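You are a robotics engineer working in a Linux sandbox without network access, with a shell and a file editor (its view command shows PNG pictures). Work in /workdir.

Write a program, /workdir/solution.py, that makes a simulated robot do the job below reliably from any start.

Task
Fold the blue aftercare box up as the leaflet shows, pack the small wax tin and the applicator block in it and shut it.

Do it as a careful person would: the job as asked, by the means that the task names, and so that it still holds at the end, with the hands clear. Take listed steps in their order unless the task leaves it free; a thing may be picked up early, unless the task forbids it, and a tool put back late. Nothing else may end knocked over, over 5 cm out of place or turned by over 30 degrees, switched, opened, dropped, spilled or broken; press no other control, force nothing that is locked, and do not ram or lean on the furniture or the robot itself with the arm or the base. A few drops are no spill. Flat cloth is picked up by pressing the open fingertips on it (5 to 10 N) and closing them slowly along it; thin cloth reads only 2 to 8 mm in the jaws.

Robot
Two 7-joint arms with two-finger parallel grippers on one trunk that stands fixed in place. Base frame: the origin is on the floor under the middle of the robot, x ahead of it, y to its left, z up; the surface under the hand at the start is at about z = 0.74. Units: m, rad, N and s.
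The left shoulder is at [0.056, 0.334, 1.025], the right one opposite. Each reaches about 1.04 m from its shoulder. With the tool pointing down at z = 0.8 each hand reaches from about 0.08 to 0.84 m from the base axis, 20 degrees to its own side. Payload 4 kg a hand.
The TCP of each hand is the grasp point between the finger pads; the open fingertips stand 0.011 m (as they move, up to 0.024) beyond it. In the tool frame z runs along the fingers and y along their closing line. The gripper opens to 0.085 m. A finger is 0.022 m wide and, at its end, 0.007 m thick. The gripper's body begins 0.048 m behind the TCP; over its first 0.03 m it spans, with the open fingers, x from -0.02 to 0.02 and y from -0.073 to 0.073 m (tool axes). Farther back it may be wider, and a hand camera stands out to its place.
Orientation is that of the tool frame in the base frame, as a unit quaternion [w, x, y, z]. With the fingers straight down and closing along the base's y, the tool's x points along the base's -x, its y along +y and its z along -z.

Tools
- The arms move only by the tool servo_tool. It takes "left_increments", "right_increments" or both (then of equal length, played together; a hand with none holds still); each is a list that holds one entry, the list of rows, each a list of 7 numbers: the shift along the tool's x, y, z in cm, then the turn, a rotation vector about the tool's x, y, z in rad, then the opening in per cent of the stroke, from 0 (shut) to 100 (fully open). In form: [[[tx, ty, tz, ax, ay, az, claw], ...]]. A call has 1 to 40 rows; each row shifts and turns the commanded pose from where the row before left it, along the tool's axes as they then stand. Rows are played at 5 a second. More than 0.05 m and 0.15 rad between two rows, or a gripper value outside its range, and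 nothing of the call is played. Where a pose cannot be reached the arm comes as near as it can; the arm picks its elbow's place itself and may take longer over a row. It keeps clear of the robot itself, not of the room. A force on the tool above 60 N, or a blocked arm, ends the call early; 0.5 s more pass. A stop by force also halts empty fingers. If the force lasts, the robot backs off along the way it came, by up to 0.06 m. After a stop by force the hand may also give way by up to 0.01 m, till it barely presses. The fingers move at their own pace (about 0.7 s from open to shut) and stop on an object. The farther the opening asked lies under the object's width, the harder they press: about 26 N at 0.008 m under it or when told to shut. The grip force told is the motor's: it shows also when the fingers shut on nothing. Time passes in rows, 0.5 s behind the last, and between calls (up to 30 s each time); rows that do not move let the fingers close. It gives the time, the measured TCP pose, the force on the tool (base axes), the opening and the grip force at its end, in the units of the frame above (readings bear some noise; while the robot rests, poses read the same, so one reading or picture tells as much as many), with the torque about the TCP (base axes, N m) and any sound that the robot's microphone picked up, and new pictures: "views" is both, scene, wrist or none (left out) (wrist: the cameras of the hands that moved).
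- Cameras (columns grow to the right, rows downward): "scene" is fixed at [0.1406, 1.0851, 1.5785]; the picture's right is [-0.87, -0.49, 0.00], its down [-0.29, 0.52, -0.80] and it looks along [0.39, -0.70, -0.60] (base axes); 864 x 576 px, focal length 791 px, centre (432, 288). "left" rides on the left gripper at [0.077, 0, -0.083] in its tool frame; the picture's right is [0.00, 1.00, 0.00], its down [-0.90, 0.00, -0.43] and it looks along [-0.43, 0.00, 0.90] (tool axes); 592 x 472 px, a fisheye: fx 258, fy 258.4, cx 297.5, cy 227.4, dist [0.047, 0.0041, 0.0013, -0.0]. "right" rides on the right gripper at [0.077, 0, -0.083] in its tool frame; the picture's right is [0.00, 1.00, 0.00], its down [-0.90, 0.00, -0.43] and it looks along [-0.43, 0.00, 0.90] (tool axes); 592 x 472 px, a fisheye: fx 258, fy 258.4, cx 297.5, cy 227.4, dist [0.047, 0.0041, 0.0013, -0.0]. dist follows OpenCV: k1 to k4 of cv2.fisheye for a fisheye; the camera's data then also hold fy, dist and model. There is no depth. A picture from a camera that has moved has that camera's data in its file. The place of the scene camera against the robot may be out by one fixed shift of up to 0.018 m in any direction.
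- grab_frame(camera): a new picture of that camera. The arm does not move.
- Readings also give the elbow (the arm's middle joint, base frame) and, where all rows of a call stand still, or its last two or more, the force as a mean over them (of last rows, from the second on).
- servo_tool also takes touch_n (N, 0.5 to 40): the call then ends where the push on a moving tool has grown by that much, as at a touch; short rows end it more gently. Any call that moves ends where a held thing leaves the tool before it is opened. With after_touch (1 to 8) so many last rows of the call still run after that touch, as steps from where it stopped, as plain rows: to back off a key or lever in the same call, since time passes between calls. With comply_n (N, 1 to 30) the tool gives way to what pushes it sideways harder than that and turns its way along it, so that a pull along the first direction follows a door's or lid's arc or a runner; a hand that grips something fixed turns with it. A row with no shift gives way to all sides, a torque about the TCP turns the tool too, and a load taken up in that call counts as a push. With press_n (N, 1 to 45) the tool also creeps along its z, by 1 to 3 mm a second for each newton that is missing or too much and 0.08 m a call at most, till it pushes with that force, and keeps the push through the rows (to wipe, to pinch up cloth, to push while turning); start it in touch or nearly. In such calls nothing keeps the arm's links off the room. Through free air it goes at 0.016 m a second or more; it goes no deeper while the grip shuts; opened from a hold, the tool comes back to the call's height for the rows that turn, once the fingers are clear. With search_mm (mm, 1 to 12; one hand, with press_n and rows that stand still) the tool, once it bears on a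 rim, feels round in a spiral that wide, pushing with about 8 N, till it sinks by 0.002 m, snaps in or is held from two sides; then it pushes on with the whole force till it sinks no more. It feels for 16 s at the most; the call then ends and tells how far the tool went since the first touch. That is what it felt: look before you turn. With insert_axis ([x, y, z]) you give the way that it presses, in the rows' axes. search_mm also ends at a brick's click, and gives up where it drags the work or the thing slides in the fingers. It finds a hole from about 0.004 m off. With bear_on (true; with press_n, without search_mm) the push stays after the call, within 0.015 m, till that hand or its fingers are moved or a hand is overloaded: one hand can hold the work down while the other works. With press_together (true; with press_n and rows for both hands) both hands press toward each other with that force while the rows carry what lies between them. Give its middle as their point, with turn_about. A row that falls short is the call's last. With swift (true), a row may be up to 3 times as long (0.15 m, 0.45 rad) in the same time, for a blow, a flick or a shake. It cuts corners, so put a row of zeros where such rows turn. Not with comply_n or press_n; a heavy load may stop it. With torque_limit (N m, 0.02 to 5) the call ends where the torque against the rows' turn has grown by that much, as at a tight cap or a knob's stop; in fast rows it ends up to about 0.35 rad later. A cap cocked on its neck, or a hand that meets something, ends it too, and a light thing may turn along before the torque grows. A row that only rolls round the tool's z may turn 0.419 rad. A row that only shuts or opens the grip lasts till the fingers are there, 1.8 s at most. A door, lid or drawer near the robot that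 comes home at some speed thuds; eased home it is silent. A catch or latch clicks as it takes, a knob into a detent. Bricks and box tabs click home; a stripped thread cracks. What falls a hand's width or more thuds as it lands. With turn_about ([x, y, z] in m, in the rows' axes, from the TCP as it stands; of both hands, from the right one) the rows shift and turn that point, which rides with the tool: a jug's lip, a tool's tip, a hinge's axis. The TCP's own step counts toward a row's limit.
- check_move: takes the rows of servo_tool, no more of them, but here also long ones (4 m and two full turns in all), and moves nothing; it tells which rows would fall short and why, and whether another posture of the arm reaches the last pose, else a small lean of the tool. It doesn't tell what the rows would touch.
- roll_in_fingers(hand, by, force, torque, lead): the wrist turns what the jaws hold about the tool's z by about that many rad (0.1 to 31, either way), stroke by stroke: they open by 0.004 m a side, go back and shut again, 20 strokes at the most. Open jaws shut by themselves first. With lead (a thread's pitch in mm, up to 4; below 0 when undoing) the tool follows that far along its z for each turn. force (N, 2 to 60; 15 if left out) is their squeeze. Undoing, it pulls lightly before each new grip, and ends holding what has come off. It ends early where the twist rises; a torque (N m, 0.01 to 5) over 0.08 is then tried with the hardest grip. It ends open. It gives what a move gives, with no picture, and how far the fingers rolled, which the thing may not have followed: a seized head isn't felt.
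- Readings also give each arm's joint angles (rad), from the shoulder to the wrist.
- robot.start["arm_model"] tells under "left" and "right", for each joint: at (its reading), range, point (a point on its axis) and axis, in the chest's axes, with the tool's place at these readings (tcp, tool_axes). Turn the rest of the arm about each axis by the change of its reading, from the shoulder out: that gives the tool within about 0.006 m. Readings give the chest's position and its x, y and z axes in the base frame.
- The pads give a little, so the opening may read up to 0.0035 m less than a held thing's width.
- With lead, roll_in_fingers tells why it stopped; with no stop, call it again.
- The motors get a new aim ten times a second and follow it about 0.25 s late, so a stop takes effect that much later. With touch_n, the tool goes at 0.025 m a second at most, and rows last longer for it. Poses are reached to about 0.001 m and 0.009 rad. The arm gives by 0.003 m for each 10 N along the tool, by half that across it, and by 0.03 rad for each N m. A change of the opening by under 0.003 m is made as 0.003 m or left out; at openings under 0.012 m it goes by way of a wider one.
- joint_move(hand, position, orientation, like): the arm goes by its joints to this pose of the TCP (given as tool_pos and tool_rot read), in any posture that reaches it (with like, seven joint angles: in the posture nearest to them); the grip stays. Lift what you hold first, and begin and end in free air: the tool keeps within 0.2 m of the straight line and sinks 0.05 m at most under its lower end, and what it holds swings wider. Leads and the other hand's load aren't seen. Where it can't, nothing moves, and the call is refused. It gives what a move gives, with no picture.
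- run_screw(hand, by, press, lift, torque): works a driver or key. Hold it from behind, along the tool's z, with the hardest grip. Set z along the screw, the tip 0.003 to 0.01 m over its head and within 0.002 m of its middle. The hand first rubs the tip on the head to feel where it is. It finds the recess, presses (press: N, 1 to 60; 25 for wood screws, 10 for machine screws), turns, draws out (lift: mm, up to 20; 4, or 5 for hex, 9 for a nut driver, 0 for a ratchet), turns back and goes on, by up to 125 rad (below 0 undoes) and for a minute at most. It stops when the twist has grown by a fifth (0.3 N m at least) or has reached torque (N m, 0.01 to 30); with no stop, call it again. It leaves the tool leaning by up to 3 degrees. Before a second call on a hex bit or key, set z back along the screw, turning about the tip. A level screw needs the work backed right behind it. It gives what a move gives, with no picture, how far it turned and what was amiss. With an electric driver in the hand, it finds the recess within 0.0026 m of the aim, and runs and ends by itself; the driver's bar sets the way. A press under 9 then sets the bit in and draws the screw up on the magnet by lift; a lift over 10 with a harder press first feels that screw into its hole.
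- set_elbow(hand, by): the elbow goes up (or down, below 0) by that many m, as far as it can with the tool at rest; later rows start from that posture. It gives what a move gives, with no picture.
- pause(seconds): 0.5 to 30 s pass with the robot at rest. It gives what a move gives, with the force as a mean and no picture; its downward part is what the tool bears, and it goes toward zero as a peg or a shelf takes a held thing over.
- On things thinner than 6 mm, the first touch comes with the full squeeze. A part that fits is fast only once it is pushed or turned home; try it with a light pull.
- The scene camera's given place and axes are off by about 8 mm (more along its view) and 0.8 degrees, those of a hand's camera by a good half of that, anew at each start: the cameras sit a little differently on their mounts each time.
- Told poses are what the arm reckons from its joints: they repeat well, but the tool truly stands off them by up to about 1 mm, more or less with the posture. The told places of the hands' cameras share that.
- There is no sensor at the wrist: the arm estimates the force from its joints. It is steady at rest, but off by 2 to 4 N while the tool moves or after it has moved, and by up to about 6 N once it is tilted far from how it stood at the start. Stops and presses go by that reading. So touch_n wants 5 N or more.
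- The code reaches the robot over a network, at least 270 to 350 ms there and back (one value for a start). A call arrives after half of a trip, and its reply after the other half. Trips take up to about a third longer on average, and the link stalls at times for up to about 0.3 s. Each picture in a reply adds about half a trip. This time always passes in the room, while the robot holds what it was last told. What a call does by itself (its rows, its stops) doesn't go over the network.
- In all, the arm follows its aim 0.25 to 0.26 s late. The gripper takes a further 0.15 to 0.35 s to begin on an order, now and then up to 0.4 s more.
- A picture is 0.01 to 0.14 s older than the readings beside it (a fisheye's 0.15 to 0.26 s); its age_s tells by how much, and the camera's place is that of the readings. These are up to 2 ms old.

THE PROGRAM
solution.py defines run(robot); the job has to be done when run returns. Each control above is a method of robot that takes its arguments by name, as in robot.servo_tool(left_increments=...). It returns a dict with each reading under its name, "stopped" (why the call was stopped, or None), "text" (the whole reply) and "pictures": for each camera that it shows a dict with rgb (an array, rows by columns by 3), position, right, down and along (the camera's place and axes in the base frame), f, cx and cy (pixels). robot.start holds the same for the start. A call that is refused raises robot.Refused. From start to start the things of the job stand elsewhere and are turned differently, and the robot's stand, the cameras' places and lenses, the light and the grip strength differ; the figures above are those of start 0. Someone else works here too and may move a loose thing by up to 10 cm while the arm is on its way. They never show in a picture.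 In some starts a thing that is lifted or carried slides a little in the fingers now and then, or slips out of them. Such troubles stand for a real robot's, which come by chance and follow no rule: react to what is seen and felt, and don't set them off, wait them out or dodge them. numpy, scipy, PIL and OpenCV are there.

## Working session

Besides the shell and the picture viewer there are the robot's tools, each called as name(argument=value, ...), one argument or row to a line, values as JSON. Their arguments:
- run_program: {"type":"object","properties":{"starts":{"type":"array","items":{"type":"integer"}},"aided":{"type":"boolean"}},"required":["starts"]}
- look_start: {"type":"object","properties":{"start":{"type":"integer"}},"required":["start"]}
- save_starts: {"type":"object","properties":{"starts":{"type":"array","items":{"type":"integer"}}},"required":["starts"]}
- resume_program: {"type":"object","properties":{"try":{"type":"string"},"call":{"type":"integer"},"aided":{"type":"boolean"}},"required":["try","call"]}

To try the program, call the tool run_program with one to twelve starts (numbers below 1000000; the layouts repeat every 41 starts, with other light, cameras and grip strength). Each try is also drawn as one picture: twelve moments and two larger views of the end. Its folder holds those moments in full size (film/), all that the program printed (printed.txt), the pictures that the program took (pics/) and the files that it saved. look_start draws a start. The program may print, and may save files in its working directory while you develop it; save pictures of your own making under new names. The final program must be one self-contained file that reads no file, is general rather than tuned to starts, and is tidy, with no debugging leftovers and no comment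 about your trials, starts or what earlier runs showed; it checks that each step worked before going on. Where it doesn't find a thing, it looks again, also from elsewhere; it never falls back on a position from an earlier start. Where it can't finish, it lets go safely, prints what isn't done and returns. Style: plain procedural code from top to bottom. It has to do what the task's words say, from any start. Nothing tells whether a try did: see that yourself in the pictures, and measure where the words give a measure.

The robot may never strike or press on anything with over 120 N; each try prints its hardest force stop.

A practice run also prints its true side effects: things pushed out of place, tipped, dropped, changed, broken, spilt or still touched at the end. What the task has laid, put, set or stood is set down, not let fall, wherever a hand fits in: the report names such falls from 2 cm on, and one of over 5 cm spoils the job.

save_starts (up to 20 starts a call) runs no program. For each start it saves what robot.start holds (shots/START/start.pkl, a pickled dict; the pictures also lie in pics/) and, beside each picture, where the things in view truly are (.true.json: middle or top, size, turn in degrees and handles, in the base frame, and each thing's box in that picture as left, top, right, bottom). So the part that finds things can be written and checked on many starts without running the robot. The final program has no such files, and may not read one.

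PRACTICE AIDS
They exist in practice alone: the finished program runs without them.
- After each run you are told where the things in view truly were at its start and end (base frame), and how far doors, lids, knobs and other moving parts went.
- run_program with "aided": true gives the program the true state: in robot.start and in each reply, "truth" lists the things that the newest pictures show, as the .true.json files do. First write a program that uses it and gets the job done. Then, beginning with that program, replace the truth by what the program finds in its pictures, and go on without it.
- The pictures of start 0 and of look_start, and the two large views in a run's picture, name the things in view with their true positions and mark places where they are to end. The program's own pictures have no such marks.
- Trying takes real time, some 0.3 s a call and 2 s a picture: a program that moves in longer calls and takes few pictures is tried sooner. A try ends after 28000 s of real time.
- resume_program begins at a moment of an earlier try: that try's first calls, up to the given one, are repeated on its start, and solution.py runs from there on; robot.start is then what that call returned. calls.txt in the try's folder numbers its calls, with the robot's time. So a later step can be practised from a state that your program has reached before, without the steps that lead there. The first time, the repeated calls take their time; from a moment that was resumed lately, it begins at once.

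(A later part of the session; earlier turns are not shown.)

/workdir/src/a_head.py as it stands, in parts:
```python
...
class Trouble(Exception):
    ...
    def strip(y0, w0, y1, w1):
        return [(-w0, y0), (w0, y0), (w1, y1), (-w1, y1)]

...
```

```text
truly, at the start (base frame, m): blue aftercare box middle [0.531, 0.193, 0.741], turned -28.0 degrees; small wax tin middle [0.537, -0.126, 0.749], turned -70.0 degrees; blue aftercare box inside top [0.532, 0.195, 0.743], turned -28.0 degrees; applicator block middle [0.71, 0.032, 0.749], turned 70.0 degrees; blue aftercare box left back ear middle [0.492, 0.336, 0.741], turned to 0.0 degrees (shut 90.0, open 0.0); blue aftercare box left lid wing middle [0.552, 0.424, 0.741], turned to 0.0 degrees (shut 90.0, open 0.0); blue aftercare box back wall middle [0.582, 0.288, 0.741], turned to -0.0 degrees (shut 90.0, open 0.0); blue aftercare box lid middle [0.631, 0.378, 0.741], turned to 0.0 degrees (shut 90.0, open 0.0); blue aftercare box left side middle [0.441, 0.242, 0.741], turned to -0.0 degrees (shut 90.0, open 0.0); blue aftercare box inner wall middle [0.453, 0.049, 0.741], turned to 0.0 degrees (shut 90.0, open 0.0); blue aftercare box wall top middle [0.466, 0.074, 0.741], turned to -0.0 degrees (shut 90.0, open 0.0); blue aftercare box right front ear middle [0.57, 0.05, 0.741], turned to -0.0 degrees (shut 90.0, open 0.0); blue aftercare box lid flap middle [0.677, 0.463, 0.741], turned to 0.0 degrees (shut 90.0, open 0.0); blue aftercare box front wall middle [0.48, 0.099, 0.741], turned to -0.0 degrees (shut 90.0, open 0.0); blue aftercare box right back ear middle [0.672, 0.239, 0.741], turned to 0.0 degrees (shut 90.0, open 0.0); blue aftercare box right lid wing middle [0.713, 0.337, 0.741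], turned to 0.0 degrees (shut 90.0, open 0.0)
truly, at the end (base frame, m): blue aftercare box inside top [0.508, 0.121, 0.743], turned -10.0 degrees; blue aftercare box wall top middle [0.494, 0.042, 0.793], turned to 86.4 degrees (shut 90.0, open 0.0); blue aftercare box lid flap middle [0.496, 0.05, 0.77], turned to 86.9 degrees (shut 90.0, open 0.0); blue aftercare box front wall middle [0.494, 0.039, 0.767], turned to 89.4 degrees (shut 90.0, open 0.0); blue aftercare box inner wall middle [0.495, 0.046, 0.768], turned to 92.8 degrees (shut 90.0, open 0.0); blue aftercare box lid middle [0.509, 0.127, 0.792], turned to 92.9 degrees (shut 90.0, open 0.0); blue aftercare box right lid wing middle [0.577, 0.112, 0.772], turned to 96.2 degrees (shut 90.0, open 0.0); blue aftercare box left lid wing middle [0.44, 0.135, 0.772], turned to 98.2 degrees (shut 90.0, open 0.0); blue aftercare box right side middle [0.583, 0.106, 0.767], turned to 89.3 degrees (shut 90.0, open 0.0); blue aftercare box left side middle [0.432, 0.133, 0.767], turned to 89.3 degrees (shut 90.0, open 0.0); blue aftercare box left back ear middle [0.473, 0.205, 0.767], turned to 89.5 degrees (shut 90.0, open 0.0); blue aftercare box back wall middle [0.522, 0.201, 0.767], turned to 87.6 degrees (shut 90.0, open 0.0); leaflet middle [0.909, 0.165, 0.873], turned -78.0 degrees
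truly, parts that move: blue aftercare box left back ear turns from 90 (shut) to 0 (open) degrees: 0 at the start, -33.3 to 157.6 on the way, 89.5 at the end; blue aftercare box left lid wing turns from 90 (shut) to 0 (open) degrees: 0 at the start, 0 to 166 on the way, 98.2 at the end; blue aftercare box back wall turns from 90 (shut) to 0 (open) degrees: -0 at the start, -0.3 to 90.6 on the way, 87.6 at the end; blue aftercare box lid turns from 90 (shut) to 0 (open) degrees: 0 at the start, 0 to 92.9 on the way, 92.9 at the end; blue aftercare box left side turns from 90 (shut) to 0 (open) degrees: -0 at the start, -0 to 148.2 on the way, 89.3 at the end; blue aftercare box inner wall turns from 90 (shut) to 0 (open) degrees: 0 at the start, -6.4 to 122.9 on the way, 92.8 at the end; blue aftercare box wall top turns from 90 (shut) to 0 (open) degrees: -0 at the start, -2.7 to 87.8 on the way, 86.4 at the end; blue aftercare box right front ear turns from 90 (shut) to 0 (open) degrees: -0 at the start, -26.4 to 158.2 on the way, 89.6 at the end
The box is folded, packed and shut.

start 12: the program ran to its end; ended at 777 s after 208 calls; force stops 0; side effects: none; picture: runs/094_start12/film.png
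truly, at the start (base frame, m): blue aftercare box middle [0.557, 0.079, 0.741], turned 30.0 degrees; small wax tin middle [0.578, -0.169, 0.749], turned -134.0 degrees; blue aftercare box inside top [0.556, 0.08, 0.743], turned 30.0 degrees; applicator block middle [0.807, -0.169, 0.749], turned -64.0 degrees; blue aftercare box left front ear middle [0.524, -0.066, 0.741], turned to -0.0 degrees (shut 90.0, open 0.0); blue aftercare box left back ear middle [0.415, 0.119, 0.741], turned to 0.0 degrees (shut 90.0, open 0.0); blue aftercare box back wall middle [0.503, 0.171, 0.741], turned to -0.0 degrees (shut 90.0, open 0.0); blue aftercare box left side middle [0.469, 0.027, 0.741], turned to 0.0 degrees (shut 90.0, open 0.0); blue aftercare box left lid wing middle [0.37, 0.215, 0.741], turned to 0.0 degrees (shut 90.0, open 0.0); blue aftercare box inner wall middle [0.64, -0.063, 0.741], turned to -0.0 degrees (shut 90.0, open 0.0); blue aftercare box lid middle [0.451, 0.259, 0.741], turned to -0.0 degrees (shut 90.0, open 0.0); blue aftercare box wall top middle [0.626, -0.039, 0.741], turned to -0.0 degrees (shut 90.0, open 0.0); blue aftercare box front wall middle [0.611, -0.014, 0.741], turned to -0.0 degrees (shut 90.0, open 0.0); blue aftercare box right back ear middle [0.591, 0.223, 0.741], turned to 0.0 degrees (shut 90.0, open 0.0); blue aftercare box right side middle [0.645, 0.131, 0.741], turned to -0.0 degrees (shut 90.0, open 0.0); blue aftercare box right lid wing middle [0.528, 0.308, 0.741], turned to 0.0 degrees (shut 90.0, open 0.0)
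truly, at the end (base frame, m): blue aftercare box inside top [0.532, 0.077, 0.743], turned 2.0 degrees; blue aftercare box wall top middle [0.535, -0.004, 0.793], turned to 87.1 degrees (shut 90.0, open 0.0); blue aftercare box lid flap middle [0.535, 0.005, 0.77], turned to 86.8 degrees (shut 90.0, open 0.0); blue aftercare box front wall middle [0.535, -0.007, 0.767], turned to 89.4 degrees (shut 90.0, open 0.0); blue aftercare box inner wall middle [0.535, 0.0, 0.768], turned to 92.1 degrees (shut 90.0, open 0.0); blue aftercare box lid middle [0.532, 0.082, 0.792], turned to 92.9 degrees (shut 90.0, open 0.0); blue aftercare box left lid wing middle [0.462, 0.076, 0.772], turned to 96.0 degrees (shut 90.0, open 0.0); blue aftercare box right lid wing middle [0.602, 0.082, 0.772], turned to 95.2 degrees (shut 90.0, open 0.0); blue aftercare box left side middle [0.455, 0.072, 0.767], turned to 89.3 degrees (shut 90.0, open 0.0); blue aftercare box right side middle [0.609, 0.078, 0.767], turned to 89.3 degrees (shut 90.0, open 0.0); blue aftercare box back wall middle [0.529, 0.158, 0.767], turned to 87.6 degrees (shut 90.0, open 0.0)
truly, parts that move: blue aftercare box left front ear turns from 90 (shut) to 0 (open) degrees: -0 at the start, -27.9 to 157.9 on the way, 89.6 at the end; blue aftercare box left back ear turns from 90 (shut) to 0 (open) degrees: 0 at the start, -27.9 to 157.7 on the way, 89.5 at the end; blue aftercare box back wall turns from 90 (shut) to 0 (open) degrees: -0 at the start, -0.3 to 90.5 on the way, 87.6 at the end; blue aftercare box left side turns from 90 (shut) to 0 (open) degrees: 0 at the start, 0 to 146.9 on the way, 89.3 at the end; blue aftercare box left lid wing turns from 90 (shut) to 0 (open) degrees: 0 at the start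, 0 to 162.2 on the way, 96 at the end; blue aftercare box inner wall turns from 90 (shut) to 0 (open) degrees: -0 at the start, -6.1 to 123.5 on the way, 92.1 at the end; blue aftercare box lid turns from 90 (shut) to 0 (open) degrees: -0 at the start, -0 to 92.9 on the way, 92.9 at the end; blue aftercare box wall top turns from 90 (shut) to 0 (open) degrees: -0 at the start, -2.8 to 88.7 on the way, 87.1 at the end
The box is folded, packed and shut.
```

```bash
cd /workdir && cp -r src dev/src_v2 && cat > dev/sum.py <<'E'
import sys,glob,re
# per try: peak force, stops, troubles, put_back/unwind use, last sightings
for d in sorted(glob.glob(f'/workdir/runs/{int(sys.argv[1]):03d}_*')):
    L=open(d+'/dev.log').read().splitlines(); pk=(0,''); odd=[]
    for l in L:
        for m in re.finditer(r'(?: f|\])\[([-\d. ]+)\]',l):
            v=[float(x) for x in m[1].split()]
            if len(v)==3:
                n=sum(x*x for x in v)**.5
                if n>pk[0]: pk=(round(n),' '.join(l.split()[:3]))
        m=re.match(r'(\d+) \d+s (\S+) [FB]\[.*?\] e\[.*?\] f\[(.*?)\]',l)
        if m and not re.match('bear|lift_edge|roll_over|slide_box|raise_back|break_wing|shut|fold_wings',m[2]) and sum(float(x)**2 for x in m[3].split())**.5>11: odd.append(f'{m[1]}:{m[2]}[{m[3].strip()}]')
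    t='\n'.join(L)
    print(d.split('/')[-1],'peak',*pk,'put_back',len(re.findall(r's put_back',t))//3,'unwind',len(re.findall(r's unwind',t)),'presses',len(re.findall('bear<press_tabs',t))//2,'tucks',len(re.findall(r's tuck_flap',t))//4,'odd',*odd[:6])
E
python3 dev/sum.py 94
```

```text
094_start1 peak 39 59 200s lift_edge<lift_side put_back 0 unwind 2 presses 1 tucks 1 odd 53:bend_side<fold_sides[-8 5 12] 64:bend_side<fold_sides[1 4 13]
094_start10 peak 40 86 272s lift_edge<lift_side put_back 0 unwind 5 presses 1 tucks 1 odd 80:bend_side<fold_sides[-6 2 14] 91:bend_side<fold_sides[4 3 16]
094_start12 peak 42 47 145s lift_edge<lift_side put_back 0 unwind 2 presses 1 tucks 1 odd 41:bend_side<fold_sides[-8 1 11] 52:bend_side<fold_sides[2 2 14]
094_start2 peak 37 36 128s lift_edge<lift_side put_back 0 unwind 2 presses 1 tucks 1 odd 30:bend_side<fold_sides[-6 0 12] 41:bend_side<fold_sides[2 1 13]
094_start3 peak 42 88 351s bear<press_tabs put_back 0 unwind 2 presses 1 tucks 1 odd 30:bend_side<fold_sides[-6 -1 13] 41:bend_side<fold_sides[1 2 15]
094_start4 peak 40 87 351s bear<press_tabs put_back 0 unwind 3 presses 1 tucks 1 odd 30:bend_side<fold_sides[-8 3 14] 41:bend_side<fold_sides[3 0 16]
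094_start6 peak 40 52 173s lift_edge<lift_side put_back 0 unwind 2 presses 1 tucks 1 odd 40:bend_side<fold_sides[-9 2 11] 57:bend_side<fold_sides[5 3 12]
094_start7 peak 43 58 189s lift_edge<lift_side put_back 0 unwind 2 presses 1 tucks 1 odd 52:bend_side<fold_sides[-6 4 12] 63:bend_side<fold_sides[3 3 11]
094_start8 peak 39 87 356s bear<press_tabs put_back 0 unwind 2 presses 1 tucks 1 odd 30:bend_side<fold_sides[-9 2 13] 41:bend_side<fold_sides[1 2 14]
094_start9 peak 38 97 382s bear<press_tabs put_back 0 unwind 2 presses 1 tucks 1 odd 40:bend_side<fold_sides[-9 1 11] 51:bend_side<fold_sides[-0 4 14]
```

run_program(
  starts=[96,138,180,224,266,308,350,392,434,476],
  aided=true,
)

```text
start 96: the program ran to its end; ended at 748 s after 199 calls; force stops 0; side effects: none; picture: runs/095_start96/film.png
truly, at the start (base frame, m): blue aftercare box middle [0.554, 0.15, 0.741], turned 26.0 degrees; small wax tin middle [0.446, -0.064, 0.749], turned 66.0 degrees; blue aftercare box inside top [0.553, 0.152, 0.743], turned 26.0 degrees; applicator block middle [0.741, -0.135, 0.749], turned 109.0 degrees; blue aftercare box back wall middle [0.506, 0.247, 0.741], turned to -0.0 degrees (shut 90.0, open 0.0); blue aftercare box left back ear middle [0.415, 0.201, 0.741], turned to 0.0 degrees (shut 90.0, open 0.0); blue aftercare box left side middle [0.462, 0.105, 0.741], turned to -0.0 degrees (shut 90.0, open 0.0); blue aftercare box right back ear middle [0.598, 0.291, 0.741], turned to 0.0 degrees (shut 90.0, open 0.0); blue aftercare box lid middle [0.461, 0.338, 0.741], turned to 0.0 degrees (shut 90.0, open 0.0); blue aftercare box right side middle [0.645, 0.196, 0.741], turned to -0.0 degrees (shut 90.0, open 0.0); blue aftercare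 box left front ear middle [0.51, 0.009, 0.741], turned to -0.0 degrees (shut 90.0, open 0.0); blue aftercare box left lid wing middle [0.377, 0.3, 0.741], turned to 0.0 degrees (shut 90.0, open 0.0); blue aftercare box right lid wing middle [0.541, 0.382, 0.741], turned to 0.0 degrees (shut 90.0, open 0.0); blue aftercare box front wall middle [0.602, 0.054, 0.741], turned to -0.0 degrees (shut 90.0, open 0.0); blue aftercare box inner wall middle [0.627, 0.003, 0.741], turned to -0.0 degrees (shut 90.0, open 0.0); blue aftercare box wall top middle [0.614, 0.028, 0.741], turned to -0.0 degrees (shut 90.0, open 0.0)
truly, at the end (base frame, m): blue aftercare box inside top [0.543, 0.133, 0.743], turned 4.0 degrees; blue aftercare box wall top middle [0.549, 0.053, 0.793], turned to 87.9 degrees (shut 90.0, open 0.0); blue aftercare box front wall middle [0.549, 0.05, 0.767], turned to 89.4 degrees (shut 90.0, open 0.0); blue aftercare box inner wall middle [0.549, 0.057, 0.768], turned to 91.3 degrees (shut 90.0, open 0.0); blue aftercare box lid flap middle [0.548, 0.061, 0.767], turned to 85.9 degrees (shut 90.0, open 0.0); blue aftercare box lid middle [0.543, 0.138, 0.79], turned to 93.9 degrees (shut 90.0, open 0.0); blue aftercare box left lid wing middle [0.474, 0.131, 0.771], turned to 97.8 degrees (shut 90.0, open 0.0); blue aftercare box right lid wing middle [0.614, 0.14, 0.771], turned to 93.7 degrees (shut 90.0, open 0.0); blue aftercare box right side middle [0.62, 0.137, 0.767], turned to 89.5 degrees (shut 90.0, open 0.0); blue aftercare box left side middle [0.467, 0.126, 0.767], turned to 89.5 degrees (shut 90.0, open 0.0); blue aftercare box back wall middle [0.538, 0.214, 0.767], turned to 87.6 degrees (shut 90.0, open 0.0); leaflet middle [0.896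, 0.176, 0.873], turned -76.0 degrees
truly, parts that move: blue aftercare box back wall turns from 90 (shut) to 0 (open) degrees: -0 at the start, -0.5 to 90.6 on the way, 87.6 at the end; blue aftercare box left back ear turns from 90 (shut) to 0 (open) degrees: 0 at the start, -28.2 to 157.7 on the way, 89.5 at the end; blue aftercare box left side turns from 90 (shut) to 0 (open) degrees: -0 at the start, -0 to 147 on the way, 89.5 at the end; blue aftercare box right back ear turns from 90 (shut) to 0 (open) degrees: 0 at the start, -27 to 156.8 on the way, 89.5 at the end; blue aftercare box lid turns from 90 (shut) to 0 (open) degrees: 0 at the start, 0 to 93.9 on the way, 93.9 at the end; blue aftercare box right side turns from 90 (shut) to 0 (open) degrees: -0 at the start, -0 to 146.1 on the way, 89.5 at the end; blue aftercare box left front ear turns from 90 (shut) to 0 (open) degrees: -0 at the start, -28.3 to 159.4 on the way, 89.6 at the end; blue aftercare box left lid wing turns from 90 (shut) to 0 (open) degrees: 0 at the start, 0 to 165.4 on the way, 97.8 at the end
The box is folded, packed and shut.

start 138: the program ran to its end; ended at 944 s after 310 calls; force stops 2, the hardest at 60 N; side effects: none; picture: runs/095_start138/film.png
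truly, at the start (base frame, m): blue aftercare box middle [0.57, 0.059, 0.741], turned 40.0 degrees; small wax tin middle [0.646, -0.2, 0.749], turned 47.0 degrees; blue aftercare box inside top [0.569, 0.06, 0.743], turned 40.0 degrees; applicator block middle [0.472, -0.144, 0.749], turned 159.0 degrees; blue aftercare box left front ear middle [0.562, -0.089, 0.741], turned to -0.0 degrees (shut 90.0, open 0.0); blue aftercare box left back ear middle [0.423, 0.074, 0.741], turned to 0.0 degrees (shut 90.0, open 0.0); blue aftercare box back wall middle [0.5, 0.141, 0.741], turned to -0.0 degrees (shut 90.0, open 0.0); blue aftercare box left lid wing middle [0.362, 0.162, 0.741], turned to 0.0 degrees (shut 90.0, open 0.0); blue aftercare box lid middle [0.434, 0.219, 0.741], turned to -0.0 degrees (shut 90.0, open 0.0); blue aftercare box left side middle [0.492, -0.007, 0.741], turned to -0.0 degrees (shut 90.0, open 0.0); blue aftercare box right back ear middle [0.578, 0.207, 0.741], turned to 0.0 degrees (shut 90.0, open 0.0); blue aftercare box inner wall middle [0.677, -0.066, 0.741], turned to -0.0 degrees (shut 90.0, open 0.0); blue aftercare box wall top middle [0.658, -0.044, 0.741], turned to -0.0 degrees (shut 90.0, open 0.0); blue aftercare box front wall middle [0.639, -0.022, 0.741], turned to -0.0 degrees (shut 90.0, open 0.0); blue aftercare box right lid wing middle [0.502, 0.28, 0.741], turned to 0.0 degrees (shut 90.0, open 0.0); blue aftercare box right side middle [0.648, 0.125, 0.741], turned to -0.0 degrees (shut 90.0, open 0.0)
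truly, at the end (base frame, m): blue aftercare box middle [0.507, -0.003, 0.742], turned 2.0 degrees; small wax tin middle [0.646, -0.2, 0.749], turned 47.0 degrees; blue aftercare box inside top [0.507, -0.001, 0.743], turned 2.0 degrees; applicator block middle [0.565, -0.282, 0.749], turned 159.0 degrees; blue aftercare box left side middle [0.405, -0.007, 0.742], turned to 0.0 degrees (shut 90.0, open 0.0); blue aftercare box front wall middle [0.511, -0.11, 0.742], turned to 0.2 degrees (shut 90.0, open 0.0); blue aftercare box left back ear middle [0.401, 0.1, 0.742], turned to 0.1 degrees (shut 90.0, open 0.0); blue aftercare box wall top middle [0.512, -0.139, 0.742], turned to 0.1 degrees (shut 90.0, open 0.0); blue aftercare box right side middle [0.609, 0.001, 0.742], turned to 0.1 degrees (shut 90.0, open 0.0); blue aftercare box left front ear middle [0.409, -0.114, 0.742], turned to 0.1 degrees (shut 90.0, open 0.0); blue aftercare box right front ear middle [0.613, -0.107, 0.742], turned to 0.1 degrees (shut 90.0, open 0.0); blue aftercare box inner wall middle [0.513, -0.167, 0.742], turned to -0.0 degrees (shut 90.0, open 0.0); blue aftercare box back wall middle [0.503, 0.104, 0.742], turned to 0.1 degrees (shut 90.0, open 0.0); blue aftercare box right back ear middle [0.605, 0.108, 0.742], turned to 0.3 degrees (shut 90.0, open 0.0); blue aftercare box left lid wing middle [0.408, 0.206, 0.742], turned to 0.1 degrees (shut 90.0, open 0.0); blue aftercare box lid middle [0.499, 0.206, 0.742], turned to -0.1 degrees (shut 90.0, open 0.0)
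truly, parts that move: blue aftercare box left front ear turns from 90 (shut) to 0 (open) degrees: -0 at the start, -0 to 0.1 on the way, 0.1 at the end; blue aftercare box left back ear turns from 90 (shut) to 0 (open) degrees: 0 at the start, 0 to 0.2 on the way, 0.1 at the end; blue aftercare box back wall turns from 90 (shut) to 0 (open) degrees: -0 at the start, -0 to 0.2 on the way, 0.1 at the end; blue aftercare box left lid wing turns from 90 (shut) to 0 (open) degrees: 0 at the start, 0 to 0.1 on the way, 0.1 at the end; blue aftercare box lid turns from 90 (shut) to 0 (open) degrees: -0 at the start, -0.2 to -0 on the way, -0.1 at the end; blue aftercare box left side turns from 90 (shut) to 0 (open) degrees: -0 at the start, -0 to 1.3 on the way, 0 at the end; blue aftercare box right back ear turns from 90 (shut) to 0 (open) degrees: 0 at the start, 0 to 0.3 on the way, 0.3 at the end; blue aftercare box inner wall turns from 90 (shut) to 0 (open) degrees: -0 at the start, -0 to -0 on the way, -0 at the end
Trying to fold up the sides: stopped in row 9 (right hand): the force on the tool passed its limit at 60 N (the readings are from after the stop); the commanded pose is now the measured one
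Trying to fold up the sides: a side does not stand
Trying to fold up the sides: a side does not stand
Trying to fold up the sides: stopped in row 9 (right hand): the force on the tool passed its limit at 60 N (the readings are from after the stop); the commanded pose is now the measured one
Trying to fold up the sides: a side does not stand
Not done: fold up the sides; fold in the back ears; fold in the front ears; raise the front wall; roll the front wall over and lock it; raise the back wall; fold the wings; fold the flap; pack the tin; pack the block; shut the lid

start 180: the program ran to its end; ended at 802 s after 203 calls; force stops 0; side effects: none; picture: runs/095_start180/film.png
truly, at the start (base frame, m): blue aftercare box middle [0.598, 0.251, 0.741], turned 4.0 degrees; small wax tin middle [0.649, -0.077, 0.749], turned -110.0 degrees; blue aftercare box inside top [0.598, 0.253, 0.743], turned 4.0 degrees; applicator block middle [0.749, -0.033, 0.749], turned -141.0 degrees; blue aftercare box left back ear middle [0.488, 0.35, 0.741], turned to 0.0 degrees (shut 90.0, open 0.0); blue aftercare box left side middle [0.496, 0.244, 0.741], turned to -0.0 degrees (shut 90.0, open 0.0); blue aftercare box back wall middle [0.59, 0.358, 0.741], turned to -0.0 degrees (shut 90.0, open 0.0); blue aftercare box left lid wing middle [0.491, 0.456, 0.741], turned to 0.0 degrees (shut 90.0, open 0.0); blue aftercare box left front ear middle [0.504, 0.137, 0.741], turned to -0.0 degrees (shut 90.0, open 0.0); blue aftercare box lid middle [0.583, 0.46, 0.741], turned to 0.0 degrees (shut 90.0, open 0.0); blue aftercare box front wall middle [0.606, 0.144, 0.741], turned to -0.0 degrees (shut 90.0, open 0.0); blue aftercare box right back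 ear middle [0.692, 0.365, 0.741], turned to 0.0 degrees (shut 90.0, open 0.0); blue aftercare box right side middle [0.7, 0.259, 0.741], turned to -0.0 degrees (shut 90.0, open 0.0); blue aftercare box wall top middle [0.608, 0.115, 0.741], turned to -0.0 degrees (shut 90.0, open 0.0); blue aftercare box inner wall middle [0.61, 0.087, 0.741], turned to 0.0 degrees (shut 90.0, open 0.0); blue aftercare box right lid wing middle [0.674, 0.47, 0.741], turned to 0.0 degrees (shut 90.0, open 0.0)
truly, at the end (base frame, m): blue aftercare box inside top [0.537, 0.1, 0.743], turned 0.0 degrees; blue aftercare box wall top middle [0.537, 0.02, 0.793], turned to 78.2 degrees (shut 90.0, open 0.0); blue aftercare box inner wall middle [0.537, 0.024, 0.769], turned to 100.8 degrees (shut 90.0, open 0.0); blue aftercare box front wall middle [0.537, 0.016, 0.767], turned to 89.6 degrees (shut 90.0, open 0.0); blue aftercare box lid flap middle [0.537, 0.028, 0.769], turned to 86.3 degrees (shut 90.0, open 0.0); blue aftercare box lid middle [0.537, 0.105, 0.791], turned to 93.5 degrees (shut 90.0, open 0.0); blue aftercare box right lid wing middle [0.607, 0.103, 0.771], turned to 96.3 degrees (shut 90.0, open 0.0); blue aftercare box left lid wing middle [0.467, 0.102, 0.771], turned to 96.0 degrees (shut 90.0, open 0.0); blue aftercare box right side middle [0.614, 0.098, 0.767], turned to 89.5 degrees (shut 90.0, open 0.0); blue aftercare box left side middle [0.46, 0.098, 0.767], turned to 89.5 degrees (shut 90.0, open 0.0); blue aftercare box back wall middle [0.537, 0.181, 0.767], turned to 87.6 degrees (shut 90.0, open 0.0)
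truly, parts that move: blue aftercare box left back ear turns from 90 (shut) to 0 (open) degrees: 0 at the start, -27.9 to 157.6 on the way, 89.4 at the end; blue aftercare box left side turns from 90 (shut) to 0 (open) degrees: -0 at the start, -0 to 146.7 on the way, 89.5 at the end; blue aftercare box back wall turns from 90 (shut) to 0 (open) degrees: -0 at the start, -0.1 to 90.6 on the way, 87.6 at the end; blue aftercare box left lid wing turns from 90 (shut) to 0 (open) degrees: 0 at the start, 0 to 162 on the way, 96 at the end; blue aftercare box left front ear turns from 90 (shut) to 0 (open) degrees: -0 at the start, -27.9 to 159.5 on the way, 89.6 at the end; blue aftercare box lid turns from 90 (shut) to 0 (open) degrees: 0 at the start, 0 to 93.5 on the way, 93.5 at the end; blue aftercare box front wall turns from 90 (shut) to 0 (open) degrees: -0 at the start, -0 to 91.3 on the way, 89.6 at the end; blue aftercare box right back ear turns from 90 (shut) to 0 (open) degrees: 0 at the start, -27.1 to 156.9 on the way, 89.6 at the end
The box is folded, packed and shut.

start 224: the program ran to its end; ended at 740 s after 197 calls; force stops 0; side effects: none; picture: runs/095_start224/film.png
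truly, at the start (base frame, m): blue aftercare box middle [0.567, 0.132, 0.741], turned 20.0 degrees; small wax tin middle [0.472, -0.208, 0.749], turned -13.0 degrees; blue aftercare box inside top [0.566, 0.134, 0.743], turned 20.0 degrees; applicator block middle [0.684, -0.126, 0.749], turned -156.0 degrees; blue aftercare box back wall middle [0.53, 0.233, 0.741], turned to -0.0 degrees (shut 90.0, open 0.0); blue aftercare box left back ear middle [0.435, 0.198, 0.741], turned to 0.0 degrees (shut 90.0, open 0.0); blue aftercare box left side middle [0.47, 0.098, 0.741], turned to -0.0 degrees (shut 90.0, open 0.0); blue aftercare box right back ear middle [0.626, 0.267, 0.741], turned to 0.0 degrees (shut 90.0, open 0.0); blue aftercare box right side middle [0.663, 0.167, 0.741], turned to -0.0 degrees (shut 90.0, open 0.0); blue aftercare box lid middle [0.496, 0.329, 0.741], turned to 0.0 degrees (shut 90.0, open 0.0); blue aftercare box left lid wing middle [0.408, 0.301, 0.741], turned to 0.0 degrees (shut 90.0, open 0.0); blue aftercare box front wall middle [0.603, 0.032, 0.741], turned to -0.0 degrees (shut 90.0, open 0.0); blue aftercare box left front ear middle [0.507, -0.003, 0.741], turned to -0.0 degrees (shut 90.0, open 0.0); blue aftercare box right lid wing middle [0.581, 0.363, 0.741], turned to 0.0 degrees (shut 90.0, open 0.0); blue aftercare box wall top middle [0.613, 0.004, 0.741], turned to -0.0 degrees (shut 90.0, open 0.0); blue aftercare box right front ear middle [0.699, 0.066, 0.741], turned to -0.0 degrees (shut 90.0, open 0.0)
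truly, at the end (base frame, m): blue aftercare box inside top [0.532, 0.055, 0.743], turned 4.0 degrees; blue aftercare box wall top middle [0.537, -0.026, 0.793], turned to 87.7 degrees (shut 90.0, open 0.0); blue aftercare box front wall middle [0.537, -0.029, 0.767], turned to 89.4 degrees (shut 90.0, open 0.0); blue aftercare box lid flap middle [0.536, -0.017, 0.769], turned to 86.4 degrees (shut 90.0, open 0.0); blue aftercare box inner wall middle [0.536, -0.022, 0.768], turned to 91.5 degrees (shut 90.0, open 0.0); blue aftercare box lid middle [0.531, 0.06, 0.791], turned to 93.3 degrees (shut 90.0, open 0.0); blue aftercare box left lid wing middle [0.462, 0.053, 0.772], turned to 95.9 degrees (shut 90.0, open 0.0); blue aftercare box right lid wing middle [0.603, 0.061, 0.772], turned to 92.2 degrees (shut 90.0, open 0.0); blue aftercare box left side middle [0.455, 0.048, 0.767], turned to 89.6 degrees (shut 90.0, open 0.0); blue aftercare box right side middle [0.608, 0.058, 0.767], turned to 89.4 degrees (shut 90.0, open 0.0); blue aftercare box back wall middle [0.527, 0.135, 0.767], turned to 87.6 degrees (shut 90.0, open 0.0); leaflet middle [0.918, 0.093, 0.873], turned -81.0 degrees
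truly, parts that move: blue aftercare box back wall turns from 90 (shut) to 0 (open) degrees: -0 at the start, -1.2 to 90.6 on the way, 87.6 at the end; blue aftercare box left back ear turns from 90 (shut) to 0 (open) degrees: 0 at the start, -27.9 to 158.1 on the way, 89.4 at the end; blue aftercare box left side turns from 90 (shut) to 0 (open) degrees: -0 at the start, -0 to 146.9 on the way, 89.6 at the end; blue aftercare box right back ear turns from 90 (shut) to 0 (open) degrees: 0 at the start, -25.7 to 156.4 on the way, 89.5 at the end; blue aftercare box right side turns from 90 (shut) to 0 (open) degrees: -0 at the start, -0 to 145.6 on the way, 89.4 at the end; blue aftercare box lid turns from 90 (shut) to 0 (open) degrees: 0 at the start, -0.3 to 93.3 on the way, 93.3 at the end; blue aftercare box left lid wing turns from 90 (shut) to 0 (open) degrees: 0 at the start, 0 to 162.2 on the way, 95.9 at the end; blue aftercare box front wall turns from 90 (shut) to 0 (open) degrees: -0 at the start, -0 to 91.1 on the way, 89.4 at the end
The box is folded, packed and shut.

start 266: the program ran to its end; ended at 821 s after 217 calls; force stops 0; side effects: none; picture: runs/095_start266/film.png
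truly, at the start (base frame, m): blue aftercare box middle [0.557, 0.277, 0.741], turned 29.0 degrees; small wax tin middle [0.471, 0.005, 0.749], turned -84.0 degrees; blue aftercare box inside top [0.556, 0.278, 0.743], turned 29.0 degrees; applicator block middle [0.647, -0.011, 0.749], turned 26.0 degrees; blue aftercare box right lid wing middle [0.533, 0.507, 0.741], turned to 0.0 degrees (shut 90.0, open 0.0); blue aftercare box lid middle [0.454, 0.459, 0.741], turned to -0.0 degrees (shut 90.0, open 0.0); blue aftercare box right back ear middle [0.594, 0.42, 0.741], turned to 0.0 degrees (shut 90.0, open 0.0); blue aftercare box lid flap middle [0.406, 0.544, 0.741], turned to 0.0 degrees (shut 90.0, open 0.0); blue aftercare box back wall middle [0.504, 0.37, 0.741], turned to -0.0 degrees (shut 90.0, open 0.0); blue aftercare box left lid wing middle [0.373, 0.417, 0.741], turned to 0.0 degrees (shut 90.0, open 0.0); blue aftercare box right side middle [0.646, 0.327, 0.741], turned to -0.0 degrees (shut 90.0, open 0.0); blue aftercare box left back ear middle [0.416, 0.319, 0.741], turned to 0.0 degrees (shut 90.0, open 0.0); leaflet middle [0.859, 0.385, 0.873], turned -96.0 degrees; blue aftercare box left side middle [0.468, 0.226, 0.741], turned to -0.0 degrees (shut 90.0, open 0.0); blue aftercare box right front ear middle [0.699, 0.233, 0.741], turned to -0.0 degrees (shut 90.0, open 0.0); blue aftercare box front wall middle [0.61, 0.183, 0.741], turned to -0.0 degrees (shut 90.0, open 0.0)
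truly, at the end (base frame, m): blue aftercare box inside top [0.503, 0.011, 0.743], turned 0.0 degrees; blue aftercare box wall top middle [0.503, -0.069, 0.793], turned to 87.9 degrees (shut 90.0, open 0.0); blue aftercare box front wall middle [0.503, -0.072, 0.767], turned to 89.4 degrees (shut 90.0, open 0.0); blue aftercare box lid flap middle [0.503, -0.061, 0.77], turned to 86.7 degrees (shut 90.0, open 0.0); blue aftercare box inner wall middle [0.503, -0.065, 0.768], turned to 91.3 degrees (shut 90.0, open 0.0); blue aftercare box lid middle [0.503, 0.017, 0.792], turned to 93.1 degrees (shut 90.0, open 0.0); blue aftercare box right lid wing middle [0.574, 0.013, 0.772], turned to 95.0 degrees (shut 90.0, open 0.0); blue aftercare box left lid wing middle [0.434, 0.014, 0.772], turned to 96.8 degrees (shut 90.0, open 0.0); blue aftercare box right side middle [0.58, 0.009, 0.767], turned to 89.4 degrees (shut 90.0, open 0.0); blue aftercare box left side middle [0.427, 0.01, 0.767], turned to 89.4 degrees (shut 90.0, open 0.0); blue aftercare box back wall middle [0.503, 0.092, 0.767], turned to 87.6 degrees (shut 90.0, open 0.0)
truly, parts that move: blue aftercare box right lid wing turns from 90 (shut) to 0 (open) degrees: 0 at the start, -0.1 to 160.3 on the way, 95 at the end; blue aftercare box lid turns from 90 (shut) to 0 (open) degrees: -0 at the start, -0.2 to 93.1 on the way, 93.1 at the end; blue aftercare box right back ear turns from 90 (shut) to 0 (open) degrees: 0 at the start, -24.4 to 158 on the way, 89.5 at the end; blue aftercare box lid flap turns from 90 (shut) to 0 (open) degrees: 0 at the start, -1.3 to 103.2 on the way, 86.7 at the end; blue aftercare box back wall turns from 90 (shut) to 0 (open) degrees: -0 at the start, -1.1 to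 90.6 on the way, 87.6 at the end; blue aftercare box left lid wing turns from 90 (shut) to 0 (open) degrees: 0 at the start, 0 to 163.5 on the way, 96.8 at the end; blue aftercare box right side turns from 90 (shut) to 0 (open) degrees: -0 at the start, -0 to 145.1 on the way, 89.4 at the end; blue aftercare box left back ear turns from 90 (shut) to 0 (open) degrees: 0 at the start, -30.1 to 156.8 on the way, 89.5 at the end
The box is folded, packed and shut.

start 308: the program ran to its end; ended at 815 s after 210 calls; force stops 0; side effects: none; picture: runs/095_start308/film.png
truly, at the start (base frame, m): blue aftercare box middle [0.504, 0.111, 0.741], turned -8.0 degrees; small wax tin middle [0.655, -0.247, 0.749], turned -88.0 degrees; blue aftercare box inside top [0.505, 0.113, 0.743], turned -8.0 degrees; applicator block middle [0.46, -0.175, 0.749], turned 110.0 degrees; blue aftercare box back wall middle [0.519, 0.218, 0.741], turned to -0.0 degrees (shut 90.0, open 0.0); blue aftercare box right side middle [0.606, 0.098, 0.741], turned to -0.0 degrees (shut 90.0, open 0.0); blue aftercare box right back ear middle [0.62, 0.204, 0.741], turned to 0.0 degrees (shut 90.0, open 0.0); blue aftercare box left side middle [0.403, 0.125, 0.741], turned to -0.0 degrees (shut 90.0, open 0.0); blue aftercare box left back ear middle [0.418, 0.231, 0.741], turned to 0.0 degrees (shut 90.0, open 0.0); blue aftercare box lid middle [0.532, 0.319, 0.741], turned to 0.0 degrees (shut 90.0, open 0.0); blue aftercare box front wall middle [0.49, 0.005, 0.741], turned to -0.0 degrees (shut 90.0, open 0.0); blue aftercare box right lid wing middle [0.624, 0.31, 0.741], turned to 0.0 degrees (shut 90.0, open 0.0); blue aftercare box right front ear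 middle [0.591, -0.009, 0.741], turned to -0.0 degrees (shut 90.0, open 0.0); blue aftercare box wall top middle [0.486, -0.023, 0.741], turned to -0.0 degrees (shut 90.0, open 0.0); blue aftercare box left lid wing middle [0.442, 0.334, 0.741], turned to 0.0 degrees (shut 90.0, open 0.0); blue aftercare box left front ear middle [0.389, 0.019, 0.741], turned to -0.0 degrees (shut 90.0, open 0.0)
truly, at the end (base frame, m): blue aftercare box inside top [0.463, -0.201, 0.743], turned 13.0 degrees; blue aftercare box wall top middle [0.48, -0.279, 0.793], turned to 85.1 degrees (shut 90.0, open 0.0); blue aftercare box front wall middle [0.481, -0.283, 0.767], turned to 89.5 degrees (shut 90.0, open 0.0); blue aftercare box inner wall middle [0.479, -0.276, 0.768], turned to 94.1 degrees (shut 90.0, open 0.0); blue aftercare box lid flap middle [0.478, -0.271, 0.765], turned to 85.0 degrees (shut 90.0, open 0.0); blue aftercare box lid middle [0.461, -0.196, 0.789], turned to 94.8 degrees (shut 90.0, open 0.0); blue aftercare box right lid wing middle [0.53, -0.183, 0.77], turned to 97.0 degrees (shut 90.0, open 0.0); blue aftercare box left lid wing middle [0.393, -0.213, 0.769], turned to 95.3 degrees (shut 90.0, open 0.0); blue aftercare box right side middle [0.538, -0.186, 0.767], turned to 89.7 degrees (shut 90.0, open 0.0); blue aftercare box left side middle [0.388, -0.219, 0.767], turned to 89.7 degrees (shut 90.0, open 0.0); blue aftercare box back wall middle [0.445, -0.122, 0.767], turned to 87.7 degrees (shut 90.0, open 0.0)
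truly, parts that move: blue aftercare box back wall turns from 90 (shut) to 0 (open) degrees: -0 at the start, -0.9 to 90.6 on the way, 87.7 at the end; blue aftercare box right side turns from 90 (shut) to 0 (open) degrees: -0 at the start, -0 to 145.6 on the way, 89.7 at the end; blue aftercare box right back ear turns from 90 (shut) to 0 (open) degrees: 0 at the start, -25.7 to 156.8 on the way, 89.6 at the end; blue aftercare box left side turns from 90 (shut) to 0 (open) degrees: -0 at the start, -0 to 145.4 on the way, 89.7 at the end; blue aftercare box left back ear turns from 90 (shut) to 0 (open) degrees: 0 at the start, -25.3 to 157.8 on the way, 89.7 at the end; blue aftercare box lid turns from 90 (shut) to 0 (open) degrees: 0 at the start, 0 to 94.8 on the way, 94.8 at the end; blue aftercare box front wall turns from 90 (shut) to 0 (open) degrees: -0 at the start, -0 to 91.1 on the way, 89.5 at the end; blue aftercare box right lid wing turns from 90 (shut) to 0 (open) degrees: 0 at the start, 0 to 163.8 on the way, 97 at the end
The box is folded, packed and shut.

start 350: the program ran to its end; ended at 752 s after 195 calls; force stops 0; side effects: none; picture: runs/095_start350/film.png
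truly, at the start (base frame, m): blue aftercare box middle [0.533, 0.155, 0.741], turned -13.0 degrees; small wax tin middle [0.521, -0.143, 0.749], turned 179.0 degrees; blue aftercare box inside top [0.533, 0.157, 0.743], turned -13.0 degrees; applicator block middle [0.746, -0.114, 0.749], turned -23.0 degrees; blue aftercare box left back ear middle [0.458, 0.282, 0.741], turned to 0.0 degrees (shut 90.0, open 0.0); blue aftercare box back wall middle [0.557, 0.26, 0.741], turned to -0.0 degrees (shut 90.0, open 0.0); blue aftercare box left side middle [0.434, 0.178, 0.741], turned to -0.0 degrees (shut 90.0, open 0.0); blue aftercare box left lid wing middle [0.492, 0.383, 0.741], turned to 0.0 degrees (shut 90.0, open 0.0); blue aftercare box lid middle [0.58, 0.359, 0.741], turned to 0.0 degrees (shut 90.0, open 0.0); blue aftercare box right back ear middle [0.656, 0.236, 0.741], turned to 0.0 degrees (shut 90.0, open 0.0); blue aftercare box left front ear middle [0.409, 0.073, 0.741], turned to -0.0 degrees (shut 90.0, open 0.0); blue aftercare box right lid wing middle [0.67, 0.342, 0.741], turned to 0.0 degrees (shut 90.0, open 0.0); blue aftercare box right side middle [0.633, 0.132, 0.741], turned to -0.0 degrees (shut 90.0, open 0.0); blue aftercare box front wall middle [0.509, 0.051, 0.741], turned to -0.0 degrees (shut 90.0, open 0.0); blue aftercare box lid flap middle [0.602, 0.454, 0.741], turned to 0.0 degrees (shut 90.0, open 0.0); blue aftercare box inner wall middle [0.496, -0.005, 0.741], turned to 0.0 degrees (shut 90.0, open 0.0)
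truly, at the end (base frame, m): blue aftercare box inside top [0.501, 0.127, 0.743], turned -12.0 degrees; blue aftercare box wall top middle [0.484, 0.049, 0.793], turned to 87.7 degrees (shut 90.0, open 0.0); blue aftercare box front wall middle [0.483, 0.045, 0.767], turned to 89.4 degrees (shut 90.0, open 0.0); blue aftercare box lid flap middle [0.486, 0.057, 0.769], turned to 86.5 degrees (shut 90.0, open 0.0); blue aftercare box inner wall middle [0.485, 0.052, 0.768], turned to 91.5 degrees (shut 90.0, open 0.0); blue aftercare box lid middle [0.502, 0.132, 0.791], turned to 93.2 degrees (shut 90.0, open 0.0); blue aftercare box left lid wing middle [0.433, 0.144, 0.772], turned to 96.5 degrees (shut 90.0, open 0.0); blue aftercare box right lid wing middle [0.57, 0.114, 0.772], turned to 95.5 degrees (shut 90.0, open 0.0); blue aftercare box left side middle [0.426, 0.142, 0.767], turned to 89.4 degrees (shut 90.0, open 0.0); blue aftercare box right side middle [0.576, 0.109, 0.767], turned to 89.4 degrees (shut 90.0, open 0.0); blue aftercare box back wall middle [0.518, 0.206, 0.767], turned to 87.6 degrees (shut 90.0, open 0.0); leaflet middle [0.867, 0.205, 0.873], turned -100.0 degrees
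truly, parts that move: blue aftercare box left back ear turns from 90 (shut) to 0 (open) degrees: 0 at the start, -30.4 to 157.1 on the way, 89.5 at the end; blue aftercare box back wall turns from 90 (shut) to 0 (open) degrees: -0 at the start, -0.6 to 90.6 on the way, 87.6 at the end; blue aftercare box left side turns from 90 (shut) to 0 (open) degrees: -0 at the start, -0 to 147.5 on the way, 89.4 at the end; blue aftercare box left lid wing turns from 90 (shut) to 0 (open) degrees: 0 at the start, 0 to 163 on the way, 96.5 at the end; blue aftercare box lid turns from 90 (shut) to 0 (open) degrees: 0 at the start, 0 to 93.2 on the way, 93.2 at the end; blue aftercare box right back ear turns from 90 (shut) to 0 (open) degrees: 0 at the start, -27.9 to 157.1 on the way, 89.5 at the end; blue aftercare box left front ear turns from 90 (shut) to 0 (open) degrees: -0 at the start, -30.5 to 159.1 on the way, 89.6 at the end; blue aftercare box right lid wing turns from 90 (shut) to 0 (open) degrees: 0 at the start, -0.1 to 161.2 on the way, 95.5 at the end
The box is folded, packed and shut.

start 392: the program ran to its end; ended at 241 s after 78 calls; force stops 0; side effects: none; picture: runs/095_start392/film.png
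truly, at the start (base frame, m): blue aftercare box middle [0.561, 0.135, 0.741], turned -11.0 degrees; small wax tin middle [0.501, -0.137, 0.749], turned -166.0 degrees; blue aftercare box inside top [0.562, 0.137, 0.743], turned -11.0 degrees; applicator block middle [0.749, -0.053, 0.749], turned 140.0 degrees; blue aftercare box left back ear middle [0.481, 0.26, 0.741], turned to 0.0 degrees (shut 90.0, open 0.0); blue aftercare box left lid wing middle [0.512, 0.362, 0.741], turned to 0.0 degrees (shut 90.0, open 0.0); blue aftercare box back wall middle [0.582, 0.241, 0.741], turned to -0.0 degrees (shut 90.0, open 0.0); blue aftercare box left side middle [0.461, 0.155, 0.741], turned to -0.0 degrees (shut 90.0, open 0.0); blue aftercare box inner wall middle [0.53, -0.026, 0.741], turned to 0.0 degrees (shut 90.0, open 0.0); blue aftercare box lid middle [0.601, 0.341, 0.741], turned to 0.0 degrees (shut 90.0, open 0.0); blue aftercare box wall top middle [0.535, 0.002, 0.741], turned to -0.0 degrees (shut 90.0, open 0.0); blue aftercare box front wall middle [0.541, 0.03, 0.741], turned to -0.0 degrees (shut 90.0, open 0.0); blue aftercare box right back ear middle [0.682, 0.221, 0.741], turned to 0.0 degrees (shut 90.0, open 0.0); blue aftercare box lid flap middle [0.62, 0.436, 0.741], turned to 0.0 degrees (shut 90.0, open 0.0); blue aftercare box right front ear middle [0.641, 0.011, 0.741], turned to -0.0 degrees (shut 90.0, open 0.0); blue aftercare box left front ear middle [0.441, 0.049, 0.741], turned to -0.0 degrees (shut 90.0, open 0.0)
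truly, at the end (base frame, m): blue aftercare box middle [0.536, 0.099, 0.742], turned 1.0 degrees; small wax tin middle [0.501, -0.137, 0.749], turned -166.0 degrees; blue aftercare box inside top [0.536, 0.101, 0.743], turned 1.0 degrees; applicator block middle [0.749, -0.053, 0.749], turned 140.0 degrees; blue aftercare box right back ear middle [0.62, 0.206, 0.767], turned to -13.1 degrees (shut 90.0, open 0.0); blue aftercare box left back ear middle [0.449, 0.204, 0.767], turned to -19.8 degrees (shut 90.0, open 0.0); blue aftercare box back wall middle [0.535, 0.207, 0.742], turned to 0.0 degrees (shut 90.0, open 0.0); blue aftercare box right side middle [0.614, 0.1, 0.767], turned to 87.1 degrees (shut 90.0, open 0.0); blue aftercare box left side middle [0.459, 0.099, 0.767], turned to 88.8 degrees (shut 90.0, open 0.0); blue aftercare box lid middle [0.534, 0.309, 0.742], turned to -0.0 degrees (shut 90.0, open 0.0); blue aftercare box right lid wing middle [0.626, 0.313, 0.742], turned to 0.1 degrees (shut 90.0, open 0.0); blue aftercare box left lid wing middle [0.443, 0.311, 0.742], turned to 0.1 degrees (shut 90.0, open 0.0); blue aftercare box right front ear middle [0.622, -0.006, 0.767], turned to -13.1 degrees (shut 90.0, open 0.0); blue aftercare box left front ear middle [0.45, -0.007, 0.767], turned to -19.8 degrees (shut 90.0, open 0.0); blue aftercare box lid flap middle [0.533, 0.406, 0.742], turned to 0.0 degrees (shut 90.0, open 0.0); blue aftercare box front wall middle [0.537, -0.008, 0.742], turned to 0.0 degrees (shut 90.0, open 0.0)
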